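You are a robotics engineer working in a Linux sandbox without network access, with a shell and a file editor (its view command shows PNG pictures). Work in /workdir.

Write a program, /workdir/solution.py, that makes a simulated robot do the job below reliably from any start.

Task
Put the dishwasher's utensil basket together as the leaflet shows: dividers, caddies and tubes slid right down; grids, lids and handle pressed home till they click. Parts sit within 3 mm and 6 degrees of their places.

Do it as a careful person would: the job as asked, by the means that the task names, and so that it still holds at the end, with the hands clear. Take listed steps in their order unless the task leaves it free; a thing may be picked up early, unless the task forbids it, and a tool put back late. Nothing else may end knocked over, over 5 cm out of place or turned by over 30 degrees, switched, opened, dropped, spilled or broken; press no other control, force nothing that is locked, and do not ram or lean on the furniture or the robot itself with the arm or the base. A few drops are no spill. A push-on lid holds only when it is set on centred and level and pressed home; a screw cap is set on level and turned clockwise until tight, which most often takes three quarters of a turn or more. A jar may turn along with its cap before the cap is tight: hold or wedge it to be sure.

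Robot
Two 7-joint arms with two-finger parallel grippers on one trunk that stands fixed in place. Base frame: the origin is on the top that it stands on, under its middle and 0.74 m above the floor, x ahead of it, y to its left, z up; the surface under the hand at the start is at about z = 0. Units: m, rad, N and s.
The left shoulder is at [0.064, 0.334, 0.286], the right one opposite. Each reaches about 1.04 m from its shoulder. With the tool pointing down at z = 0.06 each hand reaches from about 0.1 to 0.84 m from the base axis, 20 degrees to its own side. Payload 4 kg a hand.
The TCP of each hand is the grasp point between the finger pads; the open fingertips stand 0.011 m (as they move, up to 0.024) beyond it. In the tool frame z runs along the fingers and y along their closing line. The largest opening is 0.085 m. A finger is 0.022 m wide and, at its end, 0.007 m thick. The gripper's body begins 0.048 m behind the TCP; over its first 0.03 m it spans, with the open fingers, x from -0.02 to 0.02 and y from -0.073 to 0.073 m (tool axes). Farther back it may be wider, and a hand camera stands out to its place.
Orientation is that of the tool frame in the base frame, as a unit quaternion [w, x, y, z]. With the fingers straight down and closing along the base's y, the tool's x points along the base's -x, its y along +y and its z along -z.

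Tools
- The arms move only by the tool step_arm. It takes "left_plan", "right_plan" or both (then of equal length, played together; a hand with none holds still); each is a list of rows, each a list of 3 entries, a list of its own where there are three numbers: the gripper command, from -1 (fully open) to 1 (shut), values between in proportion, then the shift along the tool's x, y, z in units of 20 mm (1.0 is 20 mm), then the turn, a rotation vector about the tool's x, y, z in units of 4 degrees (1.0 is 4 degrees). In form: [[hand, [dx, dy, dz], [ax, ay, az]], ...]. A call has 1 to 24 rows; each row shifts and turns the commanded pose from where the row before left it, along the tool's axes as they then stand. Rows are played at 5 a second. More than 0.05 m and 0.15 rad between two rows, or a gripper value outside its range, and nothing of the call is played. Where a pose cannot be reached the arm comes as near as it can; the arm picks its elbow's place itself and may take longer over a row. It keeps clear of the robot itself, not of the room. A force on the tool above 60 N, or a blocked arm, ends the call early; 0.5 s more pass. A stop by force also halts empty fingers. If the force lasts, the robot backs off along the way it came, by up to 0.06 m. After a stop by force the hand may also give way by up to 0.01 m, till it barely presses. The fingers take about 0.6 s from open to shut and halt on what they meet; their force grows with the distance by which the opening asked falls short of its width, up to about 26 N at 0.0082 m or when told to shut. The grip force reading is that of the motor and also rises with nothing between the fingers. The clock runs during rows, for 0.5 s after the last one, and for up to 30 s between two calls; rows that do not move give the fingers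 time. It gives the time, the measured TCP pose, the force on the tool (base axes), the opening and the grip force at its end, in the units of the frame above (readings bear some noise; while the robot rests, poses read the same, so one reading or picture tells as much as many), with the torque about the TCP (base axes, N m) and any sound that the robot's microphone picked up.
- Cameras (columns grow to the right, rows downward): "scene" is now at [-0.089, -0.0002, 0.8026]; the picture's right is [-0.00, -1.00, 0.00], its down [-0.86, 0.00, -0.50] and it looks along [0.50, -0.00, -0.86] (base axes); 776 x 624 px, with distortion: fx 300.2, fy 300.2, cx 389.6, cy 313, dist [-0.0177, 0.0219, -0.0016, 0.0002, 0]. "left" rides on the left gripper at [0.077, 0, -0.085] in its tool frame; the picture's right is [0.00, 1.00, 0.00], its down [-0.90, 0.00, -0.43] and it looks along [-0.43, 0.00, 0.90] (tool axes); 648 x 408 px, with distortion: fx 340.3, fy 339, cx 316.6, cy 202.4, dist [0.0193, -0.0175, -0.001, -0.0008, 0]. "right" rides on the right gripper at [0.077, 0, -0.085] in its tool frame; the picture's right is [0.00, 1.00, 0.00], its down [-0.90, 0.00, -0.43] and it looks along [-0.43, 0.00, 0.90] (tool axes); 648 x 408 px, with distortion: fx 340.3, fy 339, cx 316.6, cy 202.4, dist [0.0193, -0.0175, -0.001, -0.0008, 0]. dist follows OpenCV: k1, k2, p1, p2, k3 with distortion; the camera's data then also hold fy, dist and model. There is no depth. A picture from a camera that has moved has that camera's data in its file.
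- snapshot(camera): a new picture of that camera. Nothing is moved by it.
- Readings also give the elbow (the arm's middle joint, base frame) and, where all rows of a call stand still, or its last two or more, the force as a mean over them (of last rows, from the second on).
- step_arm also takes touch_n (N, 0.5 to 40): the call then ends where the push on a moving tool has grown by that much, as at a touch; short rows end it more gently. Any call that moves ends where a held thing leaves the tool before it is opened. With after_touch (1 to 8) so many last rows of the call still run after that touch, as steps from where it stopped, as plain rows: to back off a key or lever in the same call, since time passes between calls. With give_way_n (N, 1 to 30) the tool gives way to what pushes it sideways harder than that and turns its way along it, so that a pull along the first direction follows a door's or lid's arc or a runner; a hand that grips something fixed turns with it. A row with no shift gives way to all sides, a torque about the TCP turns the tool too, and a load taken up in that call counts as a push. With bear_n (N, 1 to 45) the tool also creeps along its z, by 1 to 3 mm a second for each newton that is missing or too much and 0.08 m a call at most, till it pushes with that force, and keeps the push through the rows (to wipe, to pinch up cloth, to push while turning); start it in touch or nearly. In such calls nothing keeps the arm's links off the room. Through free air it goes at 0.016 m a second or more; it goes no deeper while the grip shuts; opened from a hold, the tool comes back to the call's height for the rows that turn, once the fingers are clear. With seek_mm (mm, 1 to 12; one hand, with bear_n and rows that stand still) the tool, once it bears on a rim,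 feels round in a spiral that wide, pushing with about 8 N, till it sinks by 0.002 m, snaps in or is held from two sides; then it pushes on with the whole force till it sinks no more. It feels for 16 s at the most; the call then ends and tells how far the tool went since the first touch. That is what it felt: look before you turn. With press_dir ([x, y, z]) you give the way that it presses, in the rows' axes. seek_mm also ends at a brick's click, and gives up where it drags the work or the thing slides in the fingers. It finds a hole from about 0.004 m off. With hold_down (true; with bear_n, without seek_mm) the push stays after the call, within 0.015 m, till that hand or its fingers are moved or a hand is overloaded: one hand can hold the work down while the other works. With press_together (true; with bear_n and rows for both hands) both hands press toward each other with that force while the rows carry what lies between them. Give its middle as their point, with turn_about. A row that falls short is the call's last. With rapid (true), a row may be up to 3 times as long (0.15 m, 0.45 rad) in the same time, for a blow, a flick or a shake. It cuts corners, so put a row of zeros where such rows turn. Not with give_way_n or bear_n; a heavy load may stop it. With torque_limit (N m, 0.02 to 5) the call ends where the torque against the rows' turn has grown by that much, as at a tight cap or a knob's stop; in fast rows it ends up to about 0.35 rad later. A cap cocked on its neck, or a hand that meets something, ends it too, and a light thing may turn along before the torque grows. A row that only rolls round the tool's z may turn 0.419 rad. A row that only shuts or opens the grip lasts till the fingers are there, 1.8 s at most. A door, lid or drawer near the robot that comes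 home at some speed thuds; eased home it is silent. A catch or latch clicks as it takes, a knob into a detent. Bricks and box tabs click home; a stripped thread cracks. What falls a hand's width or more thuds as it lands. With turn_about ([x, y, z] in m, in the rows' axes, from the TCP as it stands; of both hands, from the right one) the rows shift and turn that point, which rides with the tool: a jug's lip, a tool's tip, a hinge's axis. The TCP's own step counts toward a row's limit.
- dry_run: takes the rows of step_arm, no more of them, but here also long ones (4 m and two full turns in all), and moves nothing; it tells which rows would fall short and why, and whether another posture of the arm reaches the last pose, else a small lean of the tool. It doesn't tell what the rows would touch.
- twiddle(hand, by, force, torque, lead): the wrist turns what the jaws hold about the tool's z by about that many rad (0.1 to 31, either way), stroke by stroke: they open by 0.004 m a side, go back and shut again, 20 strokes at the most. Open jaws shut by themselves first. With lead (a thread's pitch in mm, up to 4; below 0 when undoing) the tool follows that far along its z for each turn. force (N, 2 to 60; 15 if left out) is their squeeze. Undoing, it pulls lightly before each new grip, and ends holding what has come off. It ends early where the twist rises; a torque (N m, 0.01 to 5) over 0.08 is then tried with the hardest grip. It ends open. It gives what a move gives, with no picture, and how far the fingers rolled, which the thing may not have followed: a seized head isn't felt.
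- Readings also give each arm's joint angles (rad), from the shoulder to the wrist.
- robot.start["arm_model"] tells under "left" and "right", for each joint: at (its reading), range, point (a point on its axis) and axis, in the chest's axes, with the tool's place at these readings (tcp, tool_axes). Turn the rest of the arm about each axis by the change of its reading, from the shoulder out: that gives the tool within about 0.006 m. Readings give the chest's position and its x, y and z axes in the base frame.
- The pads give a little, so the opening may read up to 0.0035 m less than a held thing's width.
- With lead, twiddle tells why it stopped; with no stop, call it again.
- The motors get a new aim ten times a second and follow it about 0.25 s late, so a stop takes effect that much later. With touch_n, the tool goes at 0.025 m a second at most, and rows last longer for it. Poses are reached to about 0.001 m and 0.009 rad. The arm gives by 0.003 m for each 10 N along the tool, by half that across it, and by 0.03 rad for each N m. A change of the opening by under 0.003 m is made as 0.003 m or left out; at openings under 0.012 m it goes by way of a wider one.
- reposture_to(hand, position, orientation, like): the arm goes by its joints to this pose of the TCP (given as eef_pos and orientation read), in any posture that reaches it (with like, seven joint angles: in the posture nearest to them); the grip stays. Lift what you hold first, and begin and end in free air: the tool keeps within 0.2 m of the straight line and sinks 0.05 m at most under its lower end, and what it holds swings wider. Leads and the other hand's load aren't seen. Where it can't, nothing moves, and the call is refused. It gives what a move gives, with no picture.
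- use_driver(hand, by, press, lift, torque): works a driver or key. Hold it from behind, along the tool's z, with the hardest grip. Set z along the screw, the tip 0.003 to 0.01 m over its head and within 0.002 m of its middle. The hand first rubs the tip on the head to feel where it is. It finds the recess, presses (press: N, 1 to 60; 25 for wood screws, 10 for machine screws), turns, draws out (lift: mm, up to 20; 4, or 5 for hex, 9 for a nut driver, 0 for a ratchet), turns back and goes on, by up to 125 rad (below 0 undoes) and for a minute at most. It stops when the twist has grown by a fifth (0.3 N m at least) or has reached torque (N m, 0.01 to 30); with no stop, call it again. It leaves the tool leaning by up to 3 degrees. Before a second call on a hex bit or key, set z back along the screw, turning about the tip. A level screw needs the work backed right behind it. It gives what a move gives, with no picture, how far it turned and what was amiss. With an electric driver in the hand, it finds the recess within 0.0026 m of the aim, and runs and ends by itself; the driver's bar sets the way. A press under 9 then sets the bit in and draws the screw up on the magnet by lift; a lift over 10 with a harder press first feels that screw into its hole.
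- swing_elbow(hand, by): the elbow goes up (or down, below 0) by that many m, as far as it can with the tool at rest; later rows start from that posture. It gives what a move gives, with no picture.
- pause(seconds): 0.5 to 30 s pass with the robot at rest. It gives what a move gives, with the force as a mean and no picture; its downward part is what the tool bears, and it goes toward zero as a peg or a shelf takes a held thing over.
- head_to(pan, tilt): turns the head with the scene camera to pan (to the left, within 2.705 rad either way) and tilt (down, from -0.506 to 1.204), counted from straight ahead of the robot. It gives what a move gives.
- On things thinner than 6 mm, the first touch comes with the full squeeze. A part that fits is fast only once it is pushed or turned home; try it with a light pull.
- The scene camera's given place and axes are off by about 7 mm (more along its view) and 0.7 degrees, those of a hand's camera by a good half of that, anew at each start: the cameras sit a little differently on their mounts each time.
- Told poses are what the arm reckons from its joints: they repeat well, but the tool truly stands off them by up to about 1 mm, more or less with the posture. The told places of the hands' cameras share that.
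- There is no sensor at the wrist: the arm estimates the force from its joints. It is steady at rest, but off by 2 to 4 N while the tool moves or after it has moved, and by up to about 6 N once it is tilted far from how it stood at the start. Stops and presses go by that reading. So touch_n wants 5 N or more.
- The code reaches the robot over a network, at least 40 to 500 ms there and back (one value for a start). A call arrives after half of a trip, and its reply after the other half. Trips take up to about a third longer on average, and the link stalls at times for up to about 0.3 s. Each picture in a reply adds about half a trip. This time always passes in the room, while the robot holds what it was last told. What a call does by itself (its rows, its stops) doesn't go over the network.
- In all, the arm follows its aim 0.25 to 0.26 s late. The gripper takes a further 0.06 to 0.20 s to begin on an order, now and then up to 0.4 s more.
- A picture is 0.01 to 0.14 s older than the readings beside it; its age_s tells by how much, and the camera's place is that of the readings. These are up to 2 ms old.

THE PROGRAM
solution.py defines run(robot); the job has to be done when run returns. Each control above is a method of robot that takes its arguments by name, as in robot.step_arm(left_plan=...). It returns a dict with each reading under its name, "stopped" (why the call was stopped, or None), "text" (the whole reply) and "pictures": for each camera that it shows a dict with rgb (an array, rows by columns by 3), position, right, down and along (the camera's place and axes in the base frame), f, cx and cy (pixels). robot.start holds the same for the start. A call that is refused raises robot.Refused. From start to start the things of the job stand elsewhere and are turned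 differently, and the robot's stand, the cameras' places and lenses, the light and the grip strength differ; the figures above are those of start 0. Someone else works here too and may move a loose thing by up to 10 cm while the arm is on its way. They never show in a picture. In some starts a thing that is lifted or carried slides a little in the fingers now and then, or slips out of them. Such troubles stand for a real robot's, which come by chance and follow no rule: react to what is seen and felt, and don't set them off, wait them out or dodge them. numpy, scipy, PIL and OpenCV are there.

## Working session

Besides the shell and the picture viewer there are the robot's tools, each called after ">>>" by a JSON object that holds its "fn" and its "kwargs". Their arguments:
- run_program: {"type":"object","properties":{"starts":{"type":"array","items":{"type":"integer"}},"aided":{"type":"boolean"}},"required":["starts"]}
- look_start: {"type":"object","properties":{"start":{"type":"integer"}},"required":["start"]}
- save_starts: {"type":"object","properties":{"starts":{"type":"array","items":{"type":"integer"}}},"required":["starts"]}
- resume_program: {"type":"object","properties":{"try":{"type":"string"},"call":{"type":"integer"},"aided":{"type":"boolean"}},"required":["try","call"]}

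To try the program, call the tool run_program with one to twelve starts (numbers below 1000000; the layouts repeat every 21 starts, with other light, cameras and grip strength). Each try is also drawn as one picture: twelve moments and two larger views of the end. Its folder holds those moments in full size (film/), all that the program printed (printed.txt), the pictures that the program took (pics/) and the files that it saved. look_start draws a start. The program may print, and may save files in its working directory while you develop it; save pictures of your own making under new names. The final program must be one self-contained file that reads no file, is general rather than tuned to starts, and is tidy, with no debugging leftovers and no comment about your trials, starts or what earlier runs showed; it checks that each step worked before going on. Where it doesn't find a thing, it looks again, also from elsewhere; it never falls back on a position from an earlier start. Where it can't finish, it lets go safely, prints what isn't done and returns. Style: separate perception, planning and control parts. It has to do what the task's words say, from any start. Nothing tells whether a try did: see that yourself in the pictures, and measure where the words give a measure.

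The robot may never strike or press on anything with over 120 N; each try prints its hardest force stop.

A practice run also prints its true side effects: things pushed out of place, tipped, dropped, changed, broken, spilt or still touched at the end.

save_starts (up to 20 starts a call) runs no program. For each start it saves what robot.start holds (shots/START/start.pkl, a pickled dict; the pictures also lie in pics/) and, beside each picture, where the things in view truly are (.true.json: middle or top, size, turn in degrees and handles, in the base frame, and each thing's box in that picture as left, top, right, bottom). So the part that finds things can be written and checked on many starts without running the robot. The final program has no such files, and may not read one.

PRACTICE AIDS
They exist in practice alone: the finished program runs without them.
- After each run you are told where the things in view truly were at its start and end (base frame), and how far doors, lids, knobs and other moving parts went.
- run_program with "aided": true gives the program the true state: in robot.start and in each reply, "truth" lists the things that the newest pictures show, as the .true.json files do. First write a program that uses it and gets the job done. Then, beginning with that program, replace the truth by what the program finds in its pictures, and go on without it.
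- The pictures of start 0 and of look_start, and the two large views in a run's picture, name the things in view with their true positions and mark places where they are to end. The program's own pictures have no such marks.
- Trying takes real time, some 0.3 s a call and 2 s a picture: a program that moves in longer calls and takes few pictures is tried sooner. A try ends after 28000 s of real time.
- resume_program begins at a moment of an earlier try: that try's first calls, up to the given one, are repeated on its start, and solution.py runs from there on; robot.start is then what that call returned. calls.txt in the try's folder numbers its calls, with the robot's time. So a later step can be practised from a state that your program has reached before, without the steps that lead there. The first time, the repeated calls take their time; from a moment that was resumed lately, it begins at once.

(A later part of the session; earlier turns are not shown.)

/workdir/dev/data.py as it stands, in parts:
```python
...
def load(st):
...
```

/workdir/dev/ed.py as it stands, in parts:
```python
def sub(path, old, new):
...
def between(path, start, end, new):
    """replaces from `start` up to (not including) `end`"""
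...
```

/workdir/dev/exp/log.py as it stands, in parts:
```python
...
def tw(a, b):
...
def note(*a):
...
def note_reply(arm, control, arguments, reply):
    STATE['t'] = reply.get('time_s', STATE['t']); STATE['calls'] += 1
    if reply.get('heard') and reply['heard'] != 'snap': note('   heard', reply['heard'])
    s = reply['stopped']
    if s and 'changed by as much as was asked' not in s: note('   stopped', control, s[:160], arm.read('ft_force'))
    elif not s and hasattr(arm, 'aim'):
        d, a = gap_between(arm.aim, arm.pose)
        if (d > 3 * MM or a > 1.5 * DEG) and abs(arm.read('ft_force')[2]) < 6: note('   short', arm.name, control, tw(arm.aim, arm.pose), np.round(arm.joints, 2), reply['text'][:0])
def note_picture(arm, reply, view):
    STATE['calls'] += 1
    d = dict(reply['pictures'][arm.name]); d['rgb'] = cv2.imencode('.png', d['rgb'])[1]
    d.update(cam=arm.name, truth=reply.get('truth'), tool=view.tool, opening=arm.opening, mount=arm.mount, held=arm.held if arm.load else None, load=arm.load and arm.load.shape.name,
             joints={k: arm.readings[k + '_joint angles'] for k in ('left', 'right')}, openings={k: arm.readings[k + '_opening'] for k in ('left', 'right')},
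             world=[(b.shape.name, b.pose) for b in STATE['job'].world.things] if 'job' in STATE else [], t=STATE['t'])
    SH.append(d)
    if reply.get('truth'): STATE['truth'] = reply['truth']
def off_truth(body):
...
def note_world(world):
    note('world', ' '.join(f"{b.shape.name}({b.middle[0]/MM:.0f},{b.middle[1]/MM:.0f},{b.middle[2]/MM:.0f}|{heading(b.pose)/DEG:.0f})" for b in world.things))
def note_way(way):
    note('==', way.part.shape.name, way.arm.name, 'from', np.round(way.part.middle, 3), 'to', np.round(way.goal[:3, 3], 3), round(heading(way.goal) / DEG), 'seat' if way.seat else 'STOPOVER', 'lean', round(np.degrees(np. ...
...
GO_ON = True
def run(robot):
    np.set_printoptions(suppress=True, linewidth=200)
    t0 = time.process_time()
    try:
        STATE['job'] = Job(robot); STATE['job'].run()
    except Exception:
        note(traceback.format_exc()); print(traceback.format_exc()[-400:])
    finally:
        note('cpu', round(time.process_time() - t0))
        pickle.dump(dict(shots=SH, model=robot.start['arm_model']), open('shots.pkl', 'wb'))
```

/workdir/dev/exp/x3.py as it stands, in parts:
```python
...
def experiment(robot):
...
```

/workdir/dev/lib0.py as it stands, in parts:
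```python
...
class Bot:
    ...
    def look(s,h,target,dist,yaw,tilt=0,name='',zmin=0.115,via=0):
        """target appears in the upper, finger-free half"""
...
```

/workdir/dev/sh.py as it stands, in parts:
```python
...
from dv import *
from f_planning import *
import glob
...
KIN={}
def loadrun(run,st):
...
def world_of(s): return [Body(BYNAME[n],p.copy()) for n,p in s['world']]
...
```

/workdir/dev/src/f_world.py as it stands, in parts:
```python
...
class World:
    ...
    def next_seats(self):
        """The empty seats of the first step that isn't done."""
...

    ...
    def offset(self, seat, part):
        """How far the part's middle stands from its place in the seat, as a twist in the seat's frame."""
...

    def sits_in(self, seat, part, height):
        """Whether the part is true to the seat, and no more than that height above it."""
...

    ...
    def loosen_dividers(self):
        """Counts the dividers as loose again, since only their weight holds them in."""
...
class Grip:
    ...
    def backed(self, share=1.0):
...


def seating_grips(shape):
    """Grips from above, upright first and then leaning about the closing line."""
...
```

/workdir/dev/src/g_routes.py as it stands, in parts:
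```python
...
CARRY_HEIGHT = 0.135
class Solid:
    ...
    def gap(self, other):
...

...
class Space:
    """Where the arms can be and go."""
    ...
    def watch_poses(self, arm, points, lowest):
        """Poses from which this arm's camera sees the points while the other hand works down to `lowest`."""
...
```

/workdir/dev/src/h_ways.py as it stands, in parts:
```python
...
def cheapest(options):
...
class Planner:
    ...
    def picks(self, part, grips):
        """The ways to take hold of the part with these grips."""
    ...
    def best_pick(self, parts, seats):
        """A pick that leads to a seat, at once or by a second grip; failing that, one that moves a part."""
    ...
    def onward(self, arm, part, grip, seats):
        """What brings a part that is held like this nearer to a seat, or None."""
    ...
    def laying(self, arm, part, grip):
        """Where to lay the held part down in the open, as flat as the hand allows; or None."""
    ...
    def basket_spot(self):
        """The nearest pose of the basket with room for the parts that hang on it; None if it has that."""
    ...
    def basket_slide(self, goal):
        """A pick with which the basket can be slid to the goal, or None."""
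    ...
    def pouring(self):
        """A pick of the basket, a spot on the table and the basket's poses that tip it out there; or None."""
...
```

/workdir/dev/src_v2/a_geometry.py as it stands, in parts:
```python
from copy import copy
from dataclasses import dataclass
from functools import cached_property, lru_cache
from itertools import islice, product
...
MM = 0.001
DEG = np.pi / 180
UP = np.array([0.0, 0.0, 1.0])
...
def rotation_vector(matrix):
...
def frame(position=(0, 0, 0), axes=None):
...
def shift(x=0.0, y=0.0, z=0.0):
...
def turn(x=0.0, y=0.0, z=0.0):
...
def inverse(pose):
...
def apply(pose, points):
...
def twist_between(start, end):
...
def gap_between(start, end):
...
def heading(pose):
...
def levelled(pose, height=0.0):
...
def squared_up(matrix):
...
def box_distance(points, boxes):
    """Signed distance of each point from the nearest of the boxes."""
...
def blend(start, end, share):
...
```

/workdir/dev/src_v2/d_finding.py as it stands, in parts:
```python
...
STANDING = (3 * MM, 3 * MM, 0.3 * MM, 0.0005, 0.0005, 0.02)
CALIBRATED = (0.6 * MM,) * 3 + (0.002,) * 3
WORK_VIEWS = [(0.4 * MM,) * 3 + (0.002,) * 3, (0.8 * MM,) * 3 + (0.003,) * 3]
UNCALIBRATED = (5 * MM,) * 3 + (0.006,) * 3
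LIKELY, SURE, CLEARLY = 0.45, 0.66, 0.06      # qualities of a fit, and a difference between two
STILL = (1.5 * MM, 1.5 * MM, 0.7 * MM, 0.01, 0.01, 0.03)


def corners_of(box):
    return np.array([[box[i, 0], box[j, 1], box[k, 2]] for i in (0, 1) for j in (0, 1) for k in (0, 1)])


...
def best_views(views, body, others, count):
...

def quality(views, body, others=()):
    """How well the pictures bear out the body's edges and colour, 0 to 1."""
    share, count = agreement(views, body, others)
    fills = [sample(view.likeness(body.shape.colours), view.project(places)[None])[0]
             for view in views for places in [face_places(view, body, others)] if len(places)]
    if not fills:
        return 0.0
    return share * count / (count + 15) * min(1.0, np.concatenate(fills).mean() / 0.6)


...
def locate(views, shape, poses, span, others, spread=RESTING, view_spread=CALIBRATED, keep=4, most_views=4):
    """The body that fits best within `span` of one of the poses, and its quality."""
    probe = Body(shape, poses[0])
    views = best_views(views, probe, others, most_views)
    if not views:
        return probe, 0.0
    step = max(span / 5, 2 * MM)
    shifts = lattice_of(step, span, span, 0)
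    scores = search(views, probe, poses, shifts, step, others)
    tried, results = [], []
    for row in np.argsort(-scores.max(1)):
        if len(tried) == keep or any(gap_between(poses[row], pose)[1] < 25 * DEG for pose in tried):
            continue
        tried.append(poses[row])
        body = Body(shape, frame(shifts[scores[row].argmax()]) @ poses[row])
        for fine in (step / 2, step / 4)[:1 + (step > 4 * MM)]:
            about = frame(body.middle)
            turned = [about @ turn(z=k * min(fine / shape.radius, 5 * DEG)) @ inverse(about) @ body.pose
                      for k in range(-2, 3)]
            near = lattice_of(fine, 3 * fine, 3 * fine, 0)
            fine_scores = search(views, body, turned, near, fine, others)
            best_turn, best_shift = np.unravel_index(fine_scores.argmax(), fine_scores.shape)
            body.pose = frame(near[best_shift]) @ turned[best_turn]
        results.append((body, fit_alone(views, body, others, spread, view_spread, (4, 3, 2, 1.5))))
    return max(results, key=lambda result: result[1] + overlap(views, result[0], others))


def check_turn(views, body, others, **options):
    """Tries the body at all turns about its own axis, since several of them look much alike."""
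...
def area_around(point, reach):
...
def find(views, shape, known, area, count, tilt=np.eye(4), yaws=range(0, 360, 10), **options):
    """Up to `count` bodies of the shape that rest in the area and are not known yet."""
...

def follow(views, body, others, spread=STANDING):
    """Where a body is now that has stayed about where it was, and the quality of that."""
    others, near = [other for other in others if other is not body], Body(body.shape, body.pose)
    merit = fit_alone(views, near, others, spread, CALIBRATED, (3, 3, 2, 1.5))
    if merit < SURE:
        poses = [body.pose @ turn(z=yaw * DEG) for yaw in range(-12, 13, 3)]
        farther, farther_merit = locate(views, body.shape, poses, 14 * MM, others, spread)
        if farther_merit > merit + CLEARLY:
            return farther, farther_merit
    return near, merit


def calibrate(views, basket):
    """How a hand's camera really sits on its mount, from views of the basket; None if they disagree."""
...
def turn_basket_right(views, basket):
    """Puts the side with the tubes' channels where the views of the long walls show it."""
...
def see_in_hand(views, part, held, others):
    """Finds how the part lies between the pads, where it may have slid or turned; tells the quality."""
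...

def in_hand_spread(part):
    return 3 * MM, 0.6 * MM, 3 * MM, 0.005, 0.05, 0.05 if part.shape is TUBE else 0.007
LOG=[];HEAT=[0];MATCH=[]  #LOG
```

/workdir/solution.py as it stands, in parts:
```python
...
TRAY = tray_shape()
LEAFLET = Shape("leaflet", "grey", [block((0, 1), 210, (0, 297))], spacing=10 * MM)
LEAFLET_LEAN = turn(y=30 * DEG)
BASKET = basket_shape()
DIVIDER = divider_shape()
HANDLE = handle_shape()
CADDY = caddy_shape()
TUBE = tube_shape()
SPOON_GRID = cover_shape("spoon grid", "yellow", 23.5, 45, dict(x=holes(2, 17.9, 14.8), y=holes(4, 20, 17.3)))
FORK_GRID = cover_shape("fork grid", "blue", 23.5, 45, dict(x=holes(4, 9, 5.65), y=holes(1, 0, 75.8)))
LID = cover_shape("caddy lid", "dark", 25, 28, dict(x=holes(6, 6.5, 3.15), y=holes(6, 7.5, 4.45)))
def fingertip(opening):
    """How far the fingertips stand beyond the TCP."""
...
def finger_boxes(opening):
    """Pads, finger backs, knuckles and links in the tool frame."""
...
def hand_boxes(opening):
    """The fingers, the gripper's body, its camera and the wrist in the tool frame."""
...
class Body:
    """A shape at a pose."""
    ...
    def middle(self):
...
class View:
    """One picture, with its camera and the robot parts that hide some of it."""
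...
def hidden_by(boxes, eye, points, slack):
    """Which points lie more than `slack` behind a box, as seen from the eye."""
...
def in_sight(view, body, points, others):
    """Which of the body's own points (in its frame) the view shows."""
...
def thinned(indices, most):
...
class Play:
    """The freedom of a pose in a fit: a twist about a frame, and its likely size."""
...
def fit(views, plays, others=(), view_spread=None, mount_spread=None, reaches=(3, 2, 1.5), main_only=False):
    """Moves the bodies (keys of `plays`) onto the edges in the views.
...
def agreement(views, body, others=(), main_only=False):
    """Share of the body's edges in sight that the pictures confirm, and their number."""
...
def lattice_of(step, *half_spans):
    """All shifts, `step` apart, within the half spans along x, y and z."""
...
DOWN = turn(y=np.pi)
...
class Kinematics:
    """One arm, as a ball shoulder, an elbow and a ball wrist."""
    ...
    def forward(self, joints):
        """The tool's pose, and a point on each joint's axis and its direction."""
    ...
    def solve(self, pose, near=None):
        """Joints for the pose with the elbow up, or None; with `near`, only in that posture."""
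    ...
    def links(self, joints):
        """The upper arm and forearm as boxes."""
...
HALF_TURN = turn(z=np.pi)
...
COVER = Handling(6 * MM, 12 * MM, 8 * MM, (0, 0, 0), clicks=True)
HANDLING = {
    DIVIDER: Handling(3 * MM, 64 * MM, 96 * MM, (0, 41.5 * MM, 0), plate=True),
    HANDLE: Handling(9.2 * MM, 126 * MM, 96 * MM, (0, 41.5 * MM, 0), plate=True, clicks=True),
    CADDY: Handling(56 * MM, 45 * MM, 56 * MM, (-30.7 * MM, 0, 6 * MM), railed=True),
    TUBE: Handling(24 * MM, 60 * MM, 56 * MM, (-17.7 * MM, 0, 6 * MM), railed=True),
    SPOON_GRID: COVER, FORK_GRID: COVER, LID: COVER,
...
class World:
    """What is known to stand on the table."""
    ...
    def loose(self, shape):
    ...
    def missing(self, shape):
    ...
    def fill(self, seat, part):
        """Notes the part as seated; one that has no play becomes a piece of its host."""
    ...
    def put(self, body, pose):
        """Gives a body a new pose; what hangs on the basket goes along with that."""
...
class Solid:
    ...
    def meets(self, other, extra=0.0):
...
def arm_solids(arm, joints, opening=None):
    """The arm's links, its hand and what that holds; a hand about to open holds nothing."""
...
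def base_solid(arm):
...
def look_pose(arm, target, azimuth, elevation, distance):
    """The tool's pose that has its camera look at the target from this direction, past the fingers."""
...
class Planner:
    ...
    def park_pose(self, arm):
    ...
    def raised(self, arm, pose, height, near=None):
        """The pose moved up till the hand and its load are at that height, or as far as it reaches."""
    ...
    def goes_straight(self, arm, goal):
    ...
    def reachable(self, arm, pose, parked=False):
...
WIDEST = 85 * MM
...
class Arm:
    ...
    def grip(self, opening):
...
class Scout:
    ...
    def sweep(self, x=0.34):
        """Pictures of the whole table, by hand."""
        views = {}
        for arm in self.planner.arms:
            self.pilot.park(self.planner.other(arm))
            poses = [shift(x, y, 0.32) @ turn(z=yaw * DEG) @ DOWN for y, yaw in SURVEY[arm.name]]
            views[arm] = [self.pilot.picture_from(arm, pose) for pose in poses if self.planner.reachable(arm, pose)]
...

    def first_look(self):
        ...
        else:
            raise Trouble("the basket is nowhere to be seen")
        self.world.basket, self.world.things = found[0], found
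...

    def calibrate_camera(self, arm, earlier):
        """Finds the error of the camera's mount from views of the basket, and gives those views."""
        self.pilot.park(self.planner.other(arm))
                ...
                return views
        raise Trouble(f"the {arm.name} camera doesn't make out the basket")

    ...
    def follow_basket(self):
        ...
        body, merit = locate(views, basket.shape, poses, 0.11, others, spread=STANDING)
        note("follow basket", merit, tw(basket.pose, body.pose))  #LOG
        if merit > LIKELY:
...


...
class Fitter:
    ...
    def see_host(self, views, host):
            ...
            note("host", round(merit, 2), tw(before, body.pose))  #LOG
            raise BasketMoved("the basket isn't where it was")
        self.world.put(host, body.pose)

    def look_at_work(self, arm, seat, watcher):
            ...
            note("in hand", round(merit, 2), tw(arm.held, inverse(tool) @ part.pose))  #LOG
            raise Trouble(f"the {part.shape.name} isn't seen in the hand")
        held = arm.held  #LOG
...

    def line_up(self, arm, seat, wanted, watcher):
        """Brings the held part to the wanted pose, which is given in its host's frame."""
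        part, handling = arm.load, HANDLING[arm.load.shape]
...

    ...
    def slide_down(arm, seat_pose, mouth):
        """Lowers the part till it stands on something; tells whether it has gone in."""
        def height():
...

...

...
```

```bash
cd /workdir/dev
cat > src/i_arm.py <<'E'
from h_ways import *  #DEV


# ======================================================================
# Control: one arm
# ======================================================================

TOUCH = 8.0


class Trouble(Exception):
    """A step didn't work at this place; the job looks there and tries anew."""

    def __init__(self, text, place=None):
        super().__init__(text)
        self.place = place


class Arm:
    def __init__(self, robot, readings, name):
        self.robot, self.readings, self.name = robot, readings, name
        chest = frame(readings["chest position"], np.transpose(readings["chest axes"]))
        self.kinematics = Kinematics(readings["arm_model"][name], chest)
        self.load, self.grip = None, None       # the body in the fingers, and how it is held
        self.command, self.clicked = -1.0, False
        self.mount, self.camera = np.eye(4), np.eye(4)
        told = self.picture().told
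        self.aim, self.camera = self.pose, inverse(self.pose) @ told

    def read(self, key):
        return np.array(self.readings[f"{self.name}_{key}"])

    @property
    def pose(self):
        return frame(self.read("eef_pos"), Rotation.from_quat(np.roll(self.read("orientation"), -1)).as_matrix())

    @property
    def joints(self):
        return self.read("joint angles")

    @property
    def opening(self):
        return float(self.read("opening"))

    @property
    def held(self):
        """The load's pose in the tool frame."""
        return inverse(self.grip.pose)

    def has_between_pads(self, width):
        return max(0.4 * width, width - 6 * MM) < self.opening < width + 3 * MM

    def call(self, control, **arguments):
        """Runs one of the robot's controls; tells why it stopped short, or None."""
        reply = getattr(self.robot, control)(**arguments)
        self.readings.update(reply)
        self.clicked |= any(sound in str(reply.get("heard")) for sound in ("snap", "click"))
        note_reply(self, control, arguments, reply)  #LOG
        if reply["stopped"]:
            self.aim = self.pose
        if self.load:
            self.load.pose = self.pose @ self.held
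            if self.opening < self.grip.width and not self.has_between_pads(self.grip.width):
                lost, self.load = self.load, None
                raise Slipped(lost)
        return reply["stopped"]

    def play(self, rows, **options):
        return self.call("step_arm", **{f"{self.name}_plan": rows}, **options)

    def move(self, *goals, stride=25 * MM, **options):
        """Goes straight from goal to goal; tells why it stopped short, or None."""
        poses = [self.aim]
        for goal in goals:
            start = poses[-1]
            distance, angle = gap_between(start, goal)
            count = int(max(distance, angle * 0.2) / stride - 1e-6) + 1
            poses += [blend(start, goal, (k + 1) / count) for k in range(count)]
        steps = [inverse(before) @ after for before, after in zip(poses, poses[1:])]
        rows = [[self.command, (step[:3, 3] / 0.02).tolist(), (rotation_vector(step) / (4 * DEG)).tolist()]
                for step in steps]
        for first in range(0, len(rows), 24):
            self.aim = poses[min(first + 24, len(rows))]
            stopped = self.play(rows[first:first + 24], **options)
            if stopped:
                return stopped
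        return None

    def feel(self, *goals, stride=5 * MM, touch=TOUCH):
        """Like move, but slowly and only up to a touch."""
        return self.move(*goals, stride=stride, touch_n=touch)

    def rise(self, height, **options):
        return self.move(shift(z=height) @ self.aim, **options)

    def swing(self, joints, goal):
        """Goes by the joints to the goal; tells why it stopped short, or None."""
        orientation = np.roll(Rotation.from_matrix(goal[:3, :3]).as_quat(), 1)
        start, self.aim = self.aim, goal
        try:
            return self.call("reposture_to", hand=self.name, position=goal[:3, 3].tolist(),
                             orientation=orientation.tolist(), like=joints.tolist())
        except self.robot.Refused as refusal:
            note("refused", refusal)  #LOG
            self.aim = start
            return str(refusal)

    def set_fingers(self, opening):
        command = float(np.clip(1 - 2 * opening / WIDEST, -1, 1))
        if command != self.command:
            self.command = command
            self.play([[command, [0, 0, 0], [0, 0, 0]]] * 3)

    def press(self, limit):
        """Pushes down, from a touch, till a click or that force; then eases off again."""
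        start, depth = self.aim, 0.0
        while not self.clicked and abs(self.read("ft_force")[2]) < limit and depth < 24 * MM:
            depth += 2 * MM
            self.rise(-2 * MM, stride=1 * MM)
        self.move(shift(z=2 * MM) @ start, stride=4 * MM)

    def picture(self):
        self.call("pause", seconds=0.5)
        reply = self.robot.snapshot(camera=self.name)
        view = View(reply["pictures"][self.name], self.mount)
        view.tool = view.told @ inverse(self.camera)
        note_picture(self, reply, view)  #LOG
        return view


class Slipped(Trouble):
    def __init__(self, body):
        super().__init__(f"the {body.shape.name} slipped out of the fingers", body.middle * (1, 1, 0))
        self.body = body


# ======================================================================
# Control: getting about
# ======================================================================

class Pilot:
    def __init__(self, space):
        self.space = space

    def travel(self, arm, goal):
        """Takes the hand up, across and down to the goal."""
        distance, angle = gap_between(arm.aim, goal)
        if not (distance < 0.05 and angle < 0.25 and self.space.goes_straight(arm, goal)):
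            self.swing_to(arm, self.space.raised(arm, goal))
        for _ in range(2):
            if np.allclose(arm.aim, goal) or not arm.feel(goal, touch=10.0):
                break
        distance, angle = gap_between(arm.pose, goal)
        if distance > 5 * MM or angle > 3 * DEG:
            arm.rise(20 * MM)
            raise Trouble(f"the {arm.name} hand was held up on its way", goal[:3, 3])

    def swing_to(self, arm, goal):
        lifted = self.space.raised(arm, arm.aim, arm.joints)
        if lifted is not arm.aim:
            arm.move(lifted)
        for _ in range(3):
            route = self.space.route(arm, goal)
            note_route(arm, route)  #LOG
            if route is None:
                break
            poses = [*(arm.kinematics.forward(joints)[0] for joints in route[:-1]), goal]
            if not any(map(arm.swing, route, poses)):
                return
        raise Trouble(f"the {arm.name} arm finds no way to its goal")

    def park(self, arm):
        if gap_between(arm.aim, park_pose(arm))[0] > 0.01:
            self.travel(arm, park_pose(arm))

    def make_way_for(self, arm):
        """Parks the other arm; if this one hems that in, this one first."""
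        other = self.space.other(arm)
        try:
            self.park(other)
        except Slipped:
            raise
        except Trouble:
            self.park(arm)
            self.park(other)

    def picture(self, arm):
        """A picture from where the hand is, with the robot's own parts marked as hiding."""
        view, other = arm.picture(), self.space.other(arm)
        view.blinds = [(view.tool, finger_boxes(arm.opening)), (other.pose, hand_boxes(other.opening))]
        for each in self.space.arms:
            base = base_solid(each)
            view.blinds += [*each.kinematics.links(each.joints), (base.pose, base.boxes)]
        return view

    def picture_from(self, arm, pose):
        self.travel(arm, pose)
        return self.picture(arm)
E
cat > src/j_scout.py <<'E'
from i_arm import *  #DEV


# ======================================================================
# Control: finding out where things are
# ======================================================================

WORK_AREA = np.array([[0.0, -0.62], [0.6, 0.8]])
SURVEY = {"left": ((0.62, -90), (0.40, -90), (0.18, -90), (0.36, 90)),
          "right": ((-0.46, 90), (-0.24, 90), (-0.02, 90), (-0.15, -90))}
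PARTS = (CADDY, TUBE, SPOON_GRID, FORK_GRID, LID, DIVIDER, HANDLE)


class Scout:
    def __init__(self, world, space, pilot):
        self.world, self.space, self.pilot = world, space, pilot
        self.azimuth = 0.0

    def sweep(self, x):
        """Pictures of the whole table, by hand."""
        views = {}
        for arm in self.space.arms:
            self.pilot.make_way_for(arm)
            arm.set_fingers(WIDEST)
            poses = [shift(x, y, 0.32) @ turn(z=yaw * DEG) @ DOWN for y, yaw in SURVEY[arm.name]]
            views[arm] = [self.pilot.picture_from(arm, pose) for pose in poses
                          if self.space.reachable(arm, pose, self.space.obstacles(arm))]
        return views

    def first_look(self):
        for x in (0.34, 0.42, 0.28):
            views = self.sweep(x)
            found = find(sum(views.values(), []), BASKET, [], WORK_AREA, 1, spread=STANDING, view_spread=UNCALIBRATED)
            if found:
                break
        else:
            raise Trouble("the basket is nowhere to be seen")
        self.world.basket, self.world.things = found[0], found
        close = [view for arm in self.space.arms[::-1] for view in self.calibrate_camera(arm, views[arm])]
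        turn_basket_right([view for view in close if view.from_side], self.world.basket)
        note("basket", MATCH)  #LOG
        self.take_stock(sum(views.values(), close), WORK_AREA)
        self.space.unknown = []

    def calibrate_camera(self, arm, earlier):
        """Finds the error of the camera's mount from views of the basket, and gives those views."""
        self.pilot.make_way_for(arm)
        basket, obstacles = self.world.basket, self.space.obstacles(arm)
        front = heading(basket.pose) + np.pi / 2 * np.sign(np.sin(heading(basket.pose)))
        for farther in (0, 0.03, 0.06):
            poses = [(look_pose(arm, basket.middle, front + turned * DEG, elevation * DEG, distance + farther), turned)
                     for turned, elevation, distance in ((0, 48, 0.33), (90, 58, 0.3), (180, 82, 0.27), (270, 58, 0.3))]
            poses = [(pose, turned) for pose, turned in poses if self.space.reachable(arm, pose, obstacles)]
            poses.sort(key=lambda item: arm.kinematics.solve(item[0])[6])
            views = [self.pilot.picture_from(arm, pose) for pose, _ in poses]
            for view, (_, turned) in zip(views, poses):
                view.from_side = turned == 0
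            mount = calibrate(views, basket) if len(views) > 2 else None
            note("mount", arm.name, len(views), mount is not None and tw(np.eye(4), mount))  #LOG
            if mount is not None:
                arm.mount = mount
                for view in earlier:
                    view.pose = view.told @ mount
                return views
        raise Trouble(f"the {arm.name} camera doesn't make out the basket")

    def views_of(self, point, count=4):
        """Pictures of a place from several sides, which are not the same as last time."""
        self.azimuth += 35 * DEG
        sides = [(self.azimuth + turned * DEG, elevation * DEG) for elevation in (62, 78)
                 for turned in (0, 180, 90, 270, 45, 225, 135, 315)]
        plans = {}
        for arm in [arm for arm in self.space.arms if not arm.load]:
            obstacles = self.space.obstacles(arm, parked=True)
            poses = (look_pose(arm, point, *side, 0.33) for side in sides)
            plans[arm] = list(islice((pose for pose in poses if self.space.reachable(arm, pose, obstacles)), count))
        arm = max(plans, key=lambda arm: len(plans[arm]) - abs(np.linalg.norm(point - arm.kinematics.shoulder) - 0.5))
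        self.pilot.make_way_for(arm)
        arm.set_fingers(WIDEST)
        poses = sorted(plans[arm], key=lambda pose: arm.kinematics.solve(pose)[6])
        return [self.pilot.picture_from(arm, pose) for pose in poses]

    def take_stock(self, views, area):
        """Adds the things that stand in the area and are not known yet."""
        things = self.world.things
        if self.world.missing(LEAFLET):
            things += find(views, LEAFLET, things, area + ((0.3, 0), (0.2, 0)), 1, LEAFLET_LEAN, range(-40, 41, 5))
        for shape in (*PARTS[:4], TRAY, *PARTS[4:]):
            trays = self.world.loose(TRAY) if HANDLING.get(shape, COVER).plate else []
            for where in [*(area_around(tray.middle, 0.16) for tray in trays), area]:
                if self.world.missing(shape):
                    things += find(views, shape, things, where, self.world.missing(shape))
        note_world(self.world)  #LOG

    def recheck(self, views):
        """Follows the known things that these views show, and forgets the loose ones that are gone."""
        world = self.world
        if agreement(views, world.basket, world.things)[1] > 300:
            self.follow_basket(views)
        held = [arm.load for arm in self.space.arms]
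        for body in [body for shape in (*PARTS, TRAY) for body in world.loose(shape) if body not in held]:
            seeing = best_views(views, body, world.things, 3)
            if seeing and share_in_sight(seeing, body, world.things) > 0.6:
                seen, merit = follow(seeing, body, world.things, STILL)
                note("  recheck", body.shape.name, round(merit, 2), tw(body.pose, seen.pose))  #LOG
                body.pose = seen.pose
                if merit < LIKELY:
                    world.things.remove(body)

    def follow_basket(self, views):
        world, basket = self.world, self.world.basket
        world.put(basket, levelled(basket.pose))
        others = [body for body in world.things if body not in world.assembly]
        body, merit = follow(views, basket, others, STANDING)
        if merit < SURE:
            poses = [basket.pose @ turn(z=yaw * DEG) for yaw in range(-45, 46, 5)]
            farther, farther_merit = locate(views, basket.shape, poses, 0.11, others, spread=STANDING)
            if farther_merit > merit + CLEARLY:
                body, merit = farther, farther_merit
        note("  follow basket", round(merit, 2), tw(basket.pose, body.pose), off_truth(body))  #LOG
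        if merit > LIKELY:
            world.put(basket, body.pose)

    def add_missing(self, views, area):
        """Looks for the parts that are not accounted for, be they standing or tumbled."""
        self.take_stock(views, area)
        for shape in PARTS:
            if self.world.missing(shape):
                self.world.things += find_tumbled(views, shape, self.world.things, area, self.world.missing(shape))

    def look_around(self, place):
        """Brings what is known about a place up to date."""
        views = self.views_of(np.array([*place[:2], 0.03]))
        self.recheck(views)
        self.add_missing(views, area_around(place, 0.2))

    def search_table(self, x):
        views = sum(self.sweep(x).values(), [])
        self.recheck(views)
        self.add_missing(views, WORK_AREA)
E
cat > src/k_fitter.py <<'E'
from j_scout import *  #DEV


# ======================================================================
# Control: taking hold and letting go
# ======================================================================

class Handler:
    def __init__(self, world, space, pilot):
        self.world, self.space, self.pilot = world, space, pilot

    def see(self, views, body):
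        """Updates the pose of a thing that is about where it was; tells whether the views show it there."""
        others = [other for other in self.world.things if other is not body]
        standing = body in self.world.assembly
        if standing:
            self.world.put(body, levelled(body.pose))
        seen, merit = follow(views, body, others, STANDING if standing else STILL if is_upright(body) else LYING)
        if body.shape in (CADDY, TUBE) and not standing and merit > 0.7 * LIKELY:
            turned, turned_merit = check_turn(views, seen, others)
            if turned_merit > merit and gap_between(seen.pose, turned.pose)[1] > 4 * DEG:
                seen, merit = turned, turned_merit
        STATE['host'] = merit  #LOG
        if not standing or merit < LIKELY:  #LOG
            note("see", body.shape.name, round(merit, 2), tw(body.pose, seen.pose), off_truth(seen))  #LOG
        if merit < LIKELY + 0.1 * (not standing):
            return False
        self.world.put(body, seen.pose)
        return True

    def see_from_aside(self, arm, body):
        """A picture of the body from another side than the hand's camera is on."""
        obstacles, side = self.space.obstacles(arm), heading(arm.aim)
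        poses = (look_pose(arm, body.middle, side + turned * DEG, 55 * DEG, 0.3) for turned in (60, -60, 120, -120, 180))
        return [self.pilot.picture_from(arm, pose)
                for pose in islice((pose for pose in poses if self.space.reachable(arm, pose, obstacles)), 1)]

    def close_in(self, arm, body, grip):
        """Brings the open hand before the body, as a last look shows it."""
        start, views = body.pose, []
        for _ in range(3):
            before = body.pose
            views.append(self.pilot.picture_from(arm, body.pose @ grip.backed()))
            if not self.see(views, body):
                views += self.see_from_aside(arm, body) if len(views) == 1 else []
                if not self.see(views, body):
                    raise Trouble(f"the {body.shape.name} isn't where it was", body.middle)
            distance, angle = gap_between(start @ grip.pose, body.pose @ grip.pose)
            if distance > 12 * MM or angle > 12 * DEG:
                raise Trouble(f"the {body.shape.name} isn't as it was")
            distance, angle = gap_between(before @ grip.pose, body.pose @ grip.pose)
            if distance < 2.5 * MM and angle < 3 * DEG:
                break
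        self.pilot.travel(arm, body.pose @ grip.backed())

    @staticmethod
    def straddle(arm, goal, grip):
        """Gets the fingers over a thing that is barely narrower than they open: one goes first and nudges it."""
        tip = shift(0, grip.opening / 2, fingertip(grip.opening))
        rolled = tip @ turn(x=6 * DEG) @ inverse(tip)
        outside = goal @ shift(y=4 * MM) @ rolled
        arm.feel(outside @ shift(z=-25 * MM), outside @ shift(z=-6 * MM))
        arm.feel(outside @ shift(z=4 * MM), stride=1 * MM)
        nudged = frame(-7 * MM * goal[:3, 1]) @ arm.aim
        arm.feel(nudged, nudged @ inverse(rolled), stride=2 * MM, touch=12.0)

    def take_hold(self, arm, body, grip):
        arm.set_fingers(grip.opening)
        self.close_in(arm, body, grip)
        start, goal = arm.aim, body.pose @ grip.pose
        if grip.opening - grip.width < 5 * MM:
            self.straddle(arm, goal, grip)
        else:
            arm.feel(goal)
        if gap_between(arm.pose, goal)[0] < 6 * MM:
            arm.set_fingers(grip.width - 12 * MM)
            note("gripped", arm.opening, tw(goal, arm.pose))  #LOG
            if arm.has_between_pads(grip.width):
                arm.load, arm.grip = body, grip
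                return
        note("missed", arm.opening, tw(goal, arm.pose))  #LOG
        arm.set_fingers(grip.opening)
        arm.move(start, stride=12 * MM)
        raise Trouble(f"the fingers didn't close on the {body.shape.name}", body.middle)

    def pick(self, pick):
        self.pilot.make_way_for(pick.arm)
        self.take_hold(pick.arm, pick.part, pick.grip)
        pick.arm.rise(20 * MM, stride=7 * MM)

    def see_held(self, arm, views):
        """Updates how the load lies in the hand; tells whether the views show it."""
        body, tool = arm.load, views[0].tool
        merit = see_in_hand(views, body, arm.held, self.world.things)
        STATE['held'] = merit  #LOG
        if merit > 0.8 * LIKELY:
            arm.grip = replace(arm.grip, pose=inverse(between_pads(body, inverse(tool) @ body.pose, arm.held)))
        return merit > 0.8 * LIKELY

    @staticmethod
    def let_go(arm, share=1.0):
        """Opens the fingers a little and draws them off."""
        body, grip, arm.load = arm.load, arm.grip, None
        arm.set_fingers(grip.width + 10 * MM)
        arm.move(frame(share * body.pose[:3, :3] @ grip.retreat) @ arm.aim, stride=12 * MM)

    def set_down(self, arm, goal):
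        """Lowers the load to the table."""
        self.see_held(arm, [self.pilot.picture_from(arm, shift(z=30 * MM) @ goal @ arm.grip.pose)])
        arm.feel(*(shift(z=height) @ goal @ arm.grip.pose for height in (20 * MM, -8 * MM)), stride=2 * MM)
        arm.rise(1 * MM)
        self.let_go(arm)

    def hand_over(self, arm, placing):
        taker, part = self.space.other(arm), arm.load
        self.pilot.make_way_for(arm)
        self.pilot.travel(arm, placing.goal @ arm.grip.pose)
        taker.set_fingers(placing.taking.opening)
        self.see_held(arm, [self.pilot.picture(arm),
                            self.pilot.picture_from(taker, part.pose @ placing.taking.backed(2))])
        taker.feel(part.pose @ placing.taking.backed())
        self.take_hold(taker, part, placing.taking)
        self.let_go(arm, share=2)

    def slide_basket(self, pick, goal):
        arm, basket = pick.arm, self.world.basket
        self.pilot.make_way_for(arm)
        self.take_hold(arm, basket, pick.grip)
        arm.feel(goal @ pick.grip.pose, touch=12.0)
        self.let_go(arm)
        self.see([self.pilot.picture(arm)], basket)
        note("slid", round(STATE['host'], 2), tw(goal, basket.pose))  #LOG

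    def tip_out(self, pick, poses):
        """Pours out what lies loose in the basket, and stands the basket where it was."""
        arm, basket, home = pick.arm, self.world.basket, self.world.basket.pose
        self.pick(pick)
        tools = [pose @ pick.grip.pose for pose in poses]
        self.pilot.travel(arm, tools[0])
        for tool in tools[1:]:
            self.swing_with(arm, tool)
        rise = (tools[-1] - tools[-2])[2, 3]
        for tool in tools[-5::-3]:
            self.swing_with(arm, shift(z=rise) @ tool)
        self.set_down(arm, home)

    @staticmethod
    def swing_with(arm, goal):
        joints = arm.kinematics.solve(goal, arm.joints)
        if joints is None or arm.swing(joints, goal):
            arm.feel(goal, touch=20.0)


# ======================================================================
# Control: putting a part into its seat
# ======================================================================

# Shifts of the aim, in the part's x and y, for one try after another.
TRIES = np.array([(0, 0), (0, 0), (1, 0), (-1, 0), (0, 1), (0, -1), (2, 0), (-2, 0)]) * MM


class Fitter:
    def __init__(self, world, space, pilot, handler):
        self.world, self.space, self.pilot, self.handler = world, space, pilot, handler

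    def look_at_work(self, cameras, host):
        """Sees the held part and its host in the same pictures; gives the part's pose."""
        world, arm, part = self.world, cameras[0], cameras[0].load
        views = [self.pilot.picture(each) for each in cameras]
        held, before = arm.held, host.pose  #LOG
        if not self.handler.see_held(arm, views):
            raise Trouble(f"the {part.shape.name} isn't seen in the hand")
        STATE['host'] = -1  #LOG
        if agreement(views, host, world.things)[1] > 60 and not self.handler.see(views, host):
            raise Trouble("the basket isn't where it was", world.basket.middle)
        tool, seen = views[0].tool, Body(host.shape, host.pose)
        part.pose = tool @ arm.held
        fit(views, {part: Play(tool, in_hand_spread(part)), seen: Play(host.pose, STANDING)},
            [body for body in world.things if body is not host], WORK_VIEWS[:len(views)], reaches=(3, 2, 1.5))
        world.put(host, seen.pose)
        note("work", np.round([STATE['held'], STATE['host']], 2), "held", tw(held, inverse(tool) @ part.pose), "host", tw(before, host.pose))  #LOG
        return part.pose

    def line_up(self, cameras, host, wanted, key):
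        """Brings the held part to the wanted pose, which is given in its host's frame."""
        arm = cameras[0]
        for leeway in np.arange(0.6, 1.1, 0.1) * MM:
            pose = self.look_at_work(cameras, host)
            miss = twist_between(pose @ key, host.pose @ wanted @ key)
            note("  miss", tw(wanted @ key, inverse(host.pose) @ pose @ key))  #LOG
            turned = np.abs(miss[3:]).max() > (0.6 if HANDLING[arm.load.shape].plate else 1.2) * DEG
            if not turned and np.abs(miss[:2]).max() < leeway and abs(miss[2]) < 1.2 * MM:
                break
            arm.feel(host.pose @ wanted @ inverse(pose) @ arm.aim if turned else frame(miss[:3].round(3)) @ arm.aim)

    def post_watcher(self, arm, ready, seated):
        """Brings the other hand's camera to see the held part at its seat; gives the hands that look."""
        watcher, shape = self.space.other(arm), arm.load.shape
        points = [HANDLING[shape].key + 8 * MM * corners_of(np.array([[-1] * 3, [1] * 3])), corners_of(shape.bounds)]
        watcher.set_fingers(WIDEST)
        poses = self.space.watch_poses(watcher, apply(ready, np.concatenate(points)), seated @ arm.grip.pose)
        for pose in islice(poses, 3):
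            with suppress(Trouble):
                self.pilot.travel(watcher, pose)
                note("  watcher", np.round(pose[:3, 3], 2))  #LOG
                return [arm, watcher]
        note("  watcher", False)  #LOG
        self.pilot.park(watcher)
        return [arm]

    def put_in(self, arm, seat, goal):
        """Lines the held part up with its seat and slides it down; gives the hands that look on."""
        host, handling = self.world.host(seat), HANDLING[seat.shape]
        mouth, camera_side = handling.mouth, arm.grip.pose[1, 0] > 0
        key = (HALF_TURN if handling.plate and not camera_side else np.eye(4)) @ frame(handling.key)

        def place(height, along=0.0, tilt=0.0, out=0.0):
            return shift(z=height) @ goal @ key @ shift(out, along) @ turn(x=-tilt) @ inverse(key)

        corner_first = (-1.3 * MM, 4 * DEG) if handling.plate else (0.0, 0.0)
        ready, aside = place(mouth + 5 * MM, *corner_first), 4 * MM * handling.railed
        high = place(CARRY_HEIGHT - (host.pose @ goal)[2, 3], *corner_first, out=aside)
        entry = [place(mouth - 5 * MM)]
        if handling.plate:
            entry = [place(mouth - 1.5 * MM, *corner_first), place(mouth - 4 * MM, 0.7 * MM, 4 * DEG),
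                     place(mouth - 8 * MM, 1.2 * MM, 4 * DEG), place(mouth - 9 * MM, 0.8 * MM)]
        self.pilot.make_way_for(arm)
        self.pilot.travel(arm, host.pose @ high @ arm.grip.pose)
        cameras = self.post_watcher(arm, host.pose @ ready, host.pose @ goal)
        way_down = [high, place(mouth + 5 * MM, *corner_first, out=aside)]
        for change in TRIES:
            self.look_at_work(cameras, host)
            arm.feel(*(host.pose @ pose @ arm.grip.pose for pose in way_down))
            way_down = way_down[-1:]
            self.line_up(cameras, host, ready, key)
            lined_up, base, arm.clicked = arm.aim, shift(*change) @ inverse(host.pose @ ready) @ arm.aim, False
            stopped = arm.feel(*(host.pose @ pose @ base for pose in (ready, *entry)), stride=1 * MM)
            note("  entry", stopped and stopped[:30], tw(goal, inverse(host.pose) @ arm.pose @ arm.held))  #LOG
            if not stopped and self.slide_down(arm, host.pose @ goal @ key, key):
                return cameras
            arm.move(shift(z=(lined_up - arm.aim)[2, 3] + 4 * MM) @ arm.aim, stride=5 * MM)
        raise Trouble(f"the {seat.shape.name} doesn't go in", host.middle)

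    @staticmethod
    def slide_down(arm, key_goal, key):
        """Lowers the part till it stands on something; tells whether it has gone in."""
        def height():
            return (arm.load.pose @ key - key_goal)[2, 3]

        for _ in range(3):
            if height() < 12 * MM or not arm.feel(shift(z=8 * MM - height()) @ arm.aim, stride=4 * MM):
                arm.feel(shift(z=-10 * MM - height()) @ arm.aim, stride=1 * MM)
            note("  down", round(height() / MM, 1), arm.read("ft_force"))  #LOG
            if height() < 3.5 * MM:
                return True
            if height() > HANDLING[arm.load.shape].mouth - 15 * MM:
                return False
        return height() < 20 * MM

    def see_in_seat(self, cameras, seat, part):
        """Measures how the part stands in its seat; tells whether the pictures show it there."""
        host, others = self.world.host(seat), [body for body in self.world.things if body is not part]
        views = [self.pilot.picture(arm) for arm in cameras]
        part.pose = min((host.pose @ seat.pose @ way for way in HANDLING[part.shape].turns),
                        key=lambda pose: gap_between(pose, part.pose)[1])
        shifts = lattice_of(1.5 * MM, 3 * MM, 3 * MM, 7.5 * MM) + UP * 6 * MM
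        part.pose = frame(shifts[search(views, part, [part.pose], shifts, 1.5 * MM, others)[0].argmax()]) @ part.pose
        before = host.pose
        fit(views, {part: Play(frame(part.middle), (2 * MM,) * 3 + (0.02,) * 3), host: Play(host.pose, STANDING)},
            others, [CALIBRATED] * len(views), reaches=(3, 3, 2, 1.5))
        merit = quality(views, part, others)
        host.pose, part.pose = before, before @ inverse(host.pose) @ part.pose
        note("  seat", round(merit, 2), np.round(self.world.offset(seat, part) / ((MM,) * 3 + (DEG,) * 3), 1), off_truth(part))  #LOG
        return merit > 0.6 * LIKELY

    def confirm(self, cameras, seat, part, pressed):
        """Notes the seat as filled if the part is seen to be right down in it."""
        if not (self.see_in_seat(cameras, seat, part) and self.world.sits_in(seat, part, 2.5 * MM) and pressed):
            raise Trouble(f"the {part.shape.name} isn't home", part.middle)
        self.world.fill(seat, part)

    def mount(self, arm, placing):
        part, clicks = arm.load, HANDLING[arm.load.shape].clicks
        cameras = self.put_in(arm, placing.seat, placing.goal)
        if clicks:
            arm.press(32.0)
            note("  pressed", arm.clicked)  #LOG
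        self.handler.let_go(arm, share=1.15)
        self.confirm(cameras, placing.seat, part, arm.clicked or not clicks)

    def press_home(self, pick, seat):
        """Presses on the top of a part that sits loosely in its seat, with the fingers shut."""
        arm, part, shape = pick.arm, pick.part, pick.part.shape
        self.pilot.make_way_for(arm)
        arm.set_fingers(0)
        self.pilot.travel(arm, part.pose @ pick.grip.backed())
        start, top = arm.aim, (-23.5 * MM * (shape is CADDY) - 10.5 * MM * (shape is TUBE), 0, shape.bounds[1, 2])
        touching = frame(apply(part.pose, top), start[:3, :3]) @ shift(z=-fingertip(0))
        arm.clicked = False
        arm.feel(shift(z=15 * MM) @ touching, shift(z=-15 * MM) @ touching, stride=2 * MM)
        arm.press(32.0 if HANDLING[shape].clicks else 15.0)
        note("  pressed on", arm.clicked)  #LOG
        arm.move(start, stride=12 * MM)
        arm.set_fingers(WIDEST)
        self.confirm([arm], seat, part, pressed=True)
E
cat > src/l_job.py <<'E'
from k_fitter import *  #DEV


# ======================================================================
# The job
# ======================================================================

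PATIENCE = 16       # moves and tries that may go by without a part being seated


class GivenUp(Exception):
    pass


class Job:
    def __init__(self, robot):
        readings = dict(robot.start)
        self.arms = [Arm(robot, readings, name) for name in ("left", "right")]
        self.world = World()
        self.space = Space(self.world, self.arms)
        self.planner = Planner(self.world, self.space)
        self.pilot = Pilot(self.space)
        self.scout = Scout(self.world, self.space, self.pilot)
        self.handler = Handler(self.world, self.space, self.pilot)
        self.fitter = Fitter(self.world, self.space, self.pilot, self.handler)
        self.doubtful_place = None      # where to look before going on
        self.searches, self.slides = 0, 0

    def run(self):
        try:
            self.scout.first_look()
            while self.world.next_seats():
                self.fill_one_seat()
        except (Trouble, GivenUp) as reason:
            print("Stopped:", reason)
        self.finish()

    def fill_one_seat(self):
        seats = self.world.next_seats()
        self.searches, self.planner.failed = 0, []
        for _ in range(PATIENCE):
            try:
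                self.advance(self.world.next_seats())
            except Trouble as trouble:
                note("TROUBLE", trouble)  #LOG
                self.doubtful_place = trouble.place
                if isinstance(trouble, Slipped) and trouble.body is not self.world.basket:
                    self.world.things.remove(trouble.body)
            if any(seat.part for seat in seats):
                return
        raise GivenUp(f"a {seats[0].shape.name} could not be put in")

    def advance(self, seats):
        """Does the next thing that is needed to fill one of the seats."""
        if self.doubtful_place is not None:
            place, self.doubtful_place = self.doubtful_place, None
            self.scout.look_around(place)
        holder = next((arm for arm in self.arms if arm.load), None)
        if holder:
            return self.pass_on(holder, seats)
        parts = self.world.loose(seats[0].shape)
        for seat, part in product(seats, parts):
            if self.world.sits_in(seat, part, 12 * MM):
                return self.press_home(seat, part)
        if self.world.missing(seats[0].shape):
            return self.search(seats[0].shape)
        self.make_room()
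        inside = [part for part in parts if self.lies_in_basket(part)]
        pick = self.planner.best_pick(inside or parts, seats)
        if pick is None and inside:
            return self.tip_out(inside)
        if pick is None:
            self.planner.failed = []
            raise Trouble(f"no hand gets at the {parts[0].shape.name}", parts[0].middle)
        note_pick(pick)  #LOG
        with self.remembering(pick.part.pose @ pick.grip.pose):
            self.handler.pick(pick)
        return self.pass_on(pick.arm, seats)

    @contextmanager
    def remembering(self, tool):
        """Notes a failure against this pose of the tool, so that another way is tried next."""
        try:
            yield
        except Slipped:
            raise
        except Trouble:
            self.planner.failed.append(tool)
            raise

    def pass_on(self, arm, seats):
        """Takes the held part to a seat, or to where it can be gripped better."""
        part = arm.load
        placing = part.shape is seats[0].shape and self.planner.onward(arm, part, arm.grip, seats)
        note_placing(placing)  #LOG
        if not placing:
            self.lay_down(arm)
        elif placing.seat:
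            with self.remembering(self.world.host(placing.seat).pose @ placing.goal @ arm.grip.pose):
                self.fitter.mount(arm, placing)
        elif placing.taking:
            self.handler.hand_over(arm, placing)
        else:
            self.handler.set_down(arm, placing.goal)

    def lay_down(self, arm):
        placing = self.planner.laying(arm, arm.load, arm.grip)
        if placing is None:
            raise GivenUp(f"there is no room to lay the {arm.load.shape.name} down")
        self.pilot.make_way_for(arm)
        self.handler.set_down(arm, placing.goal)
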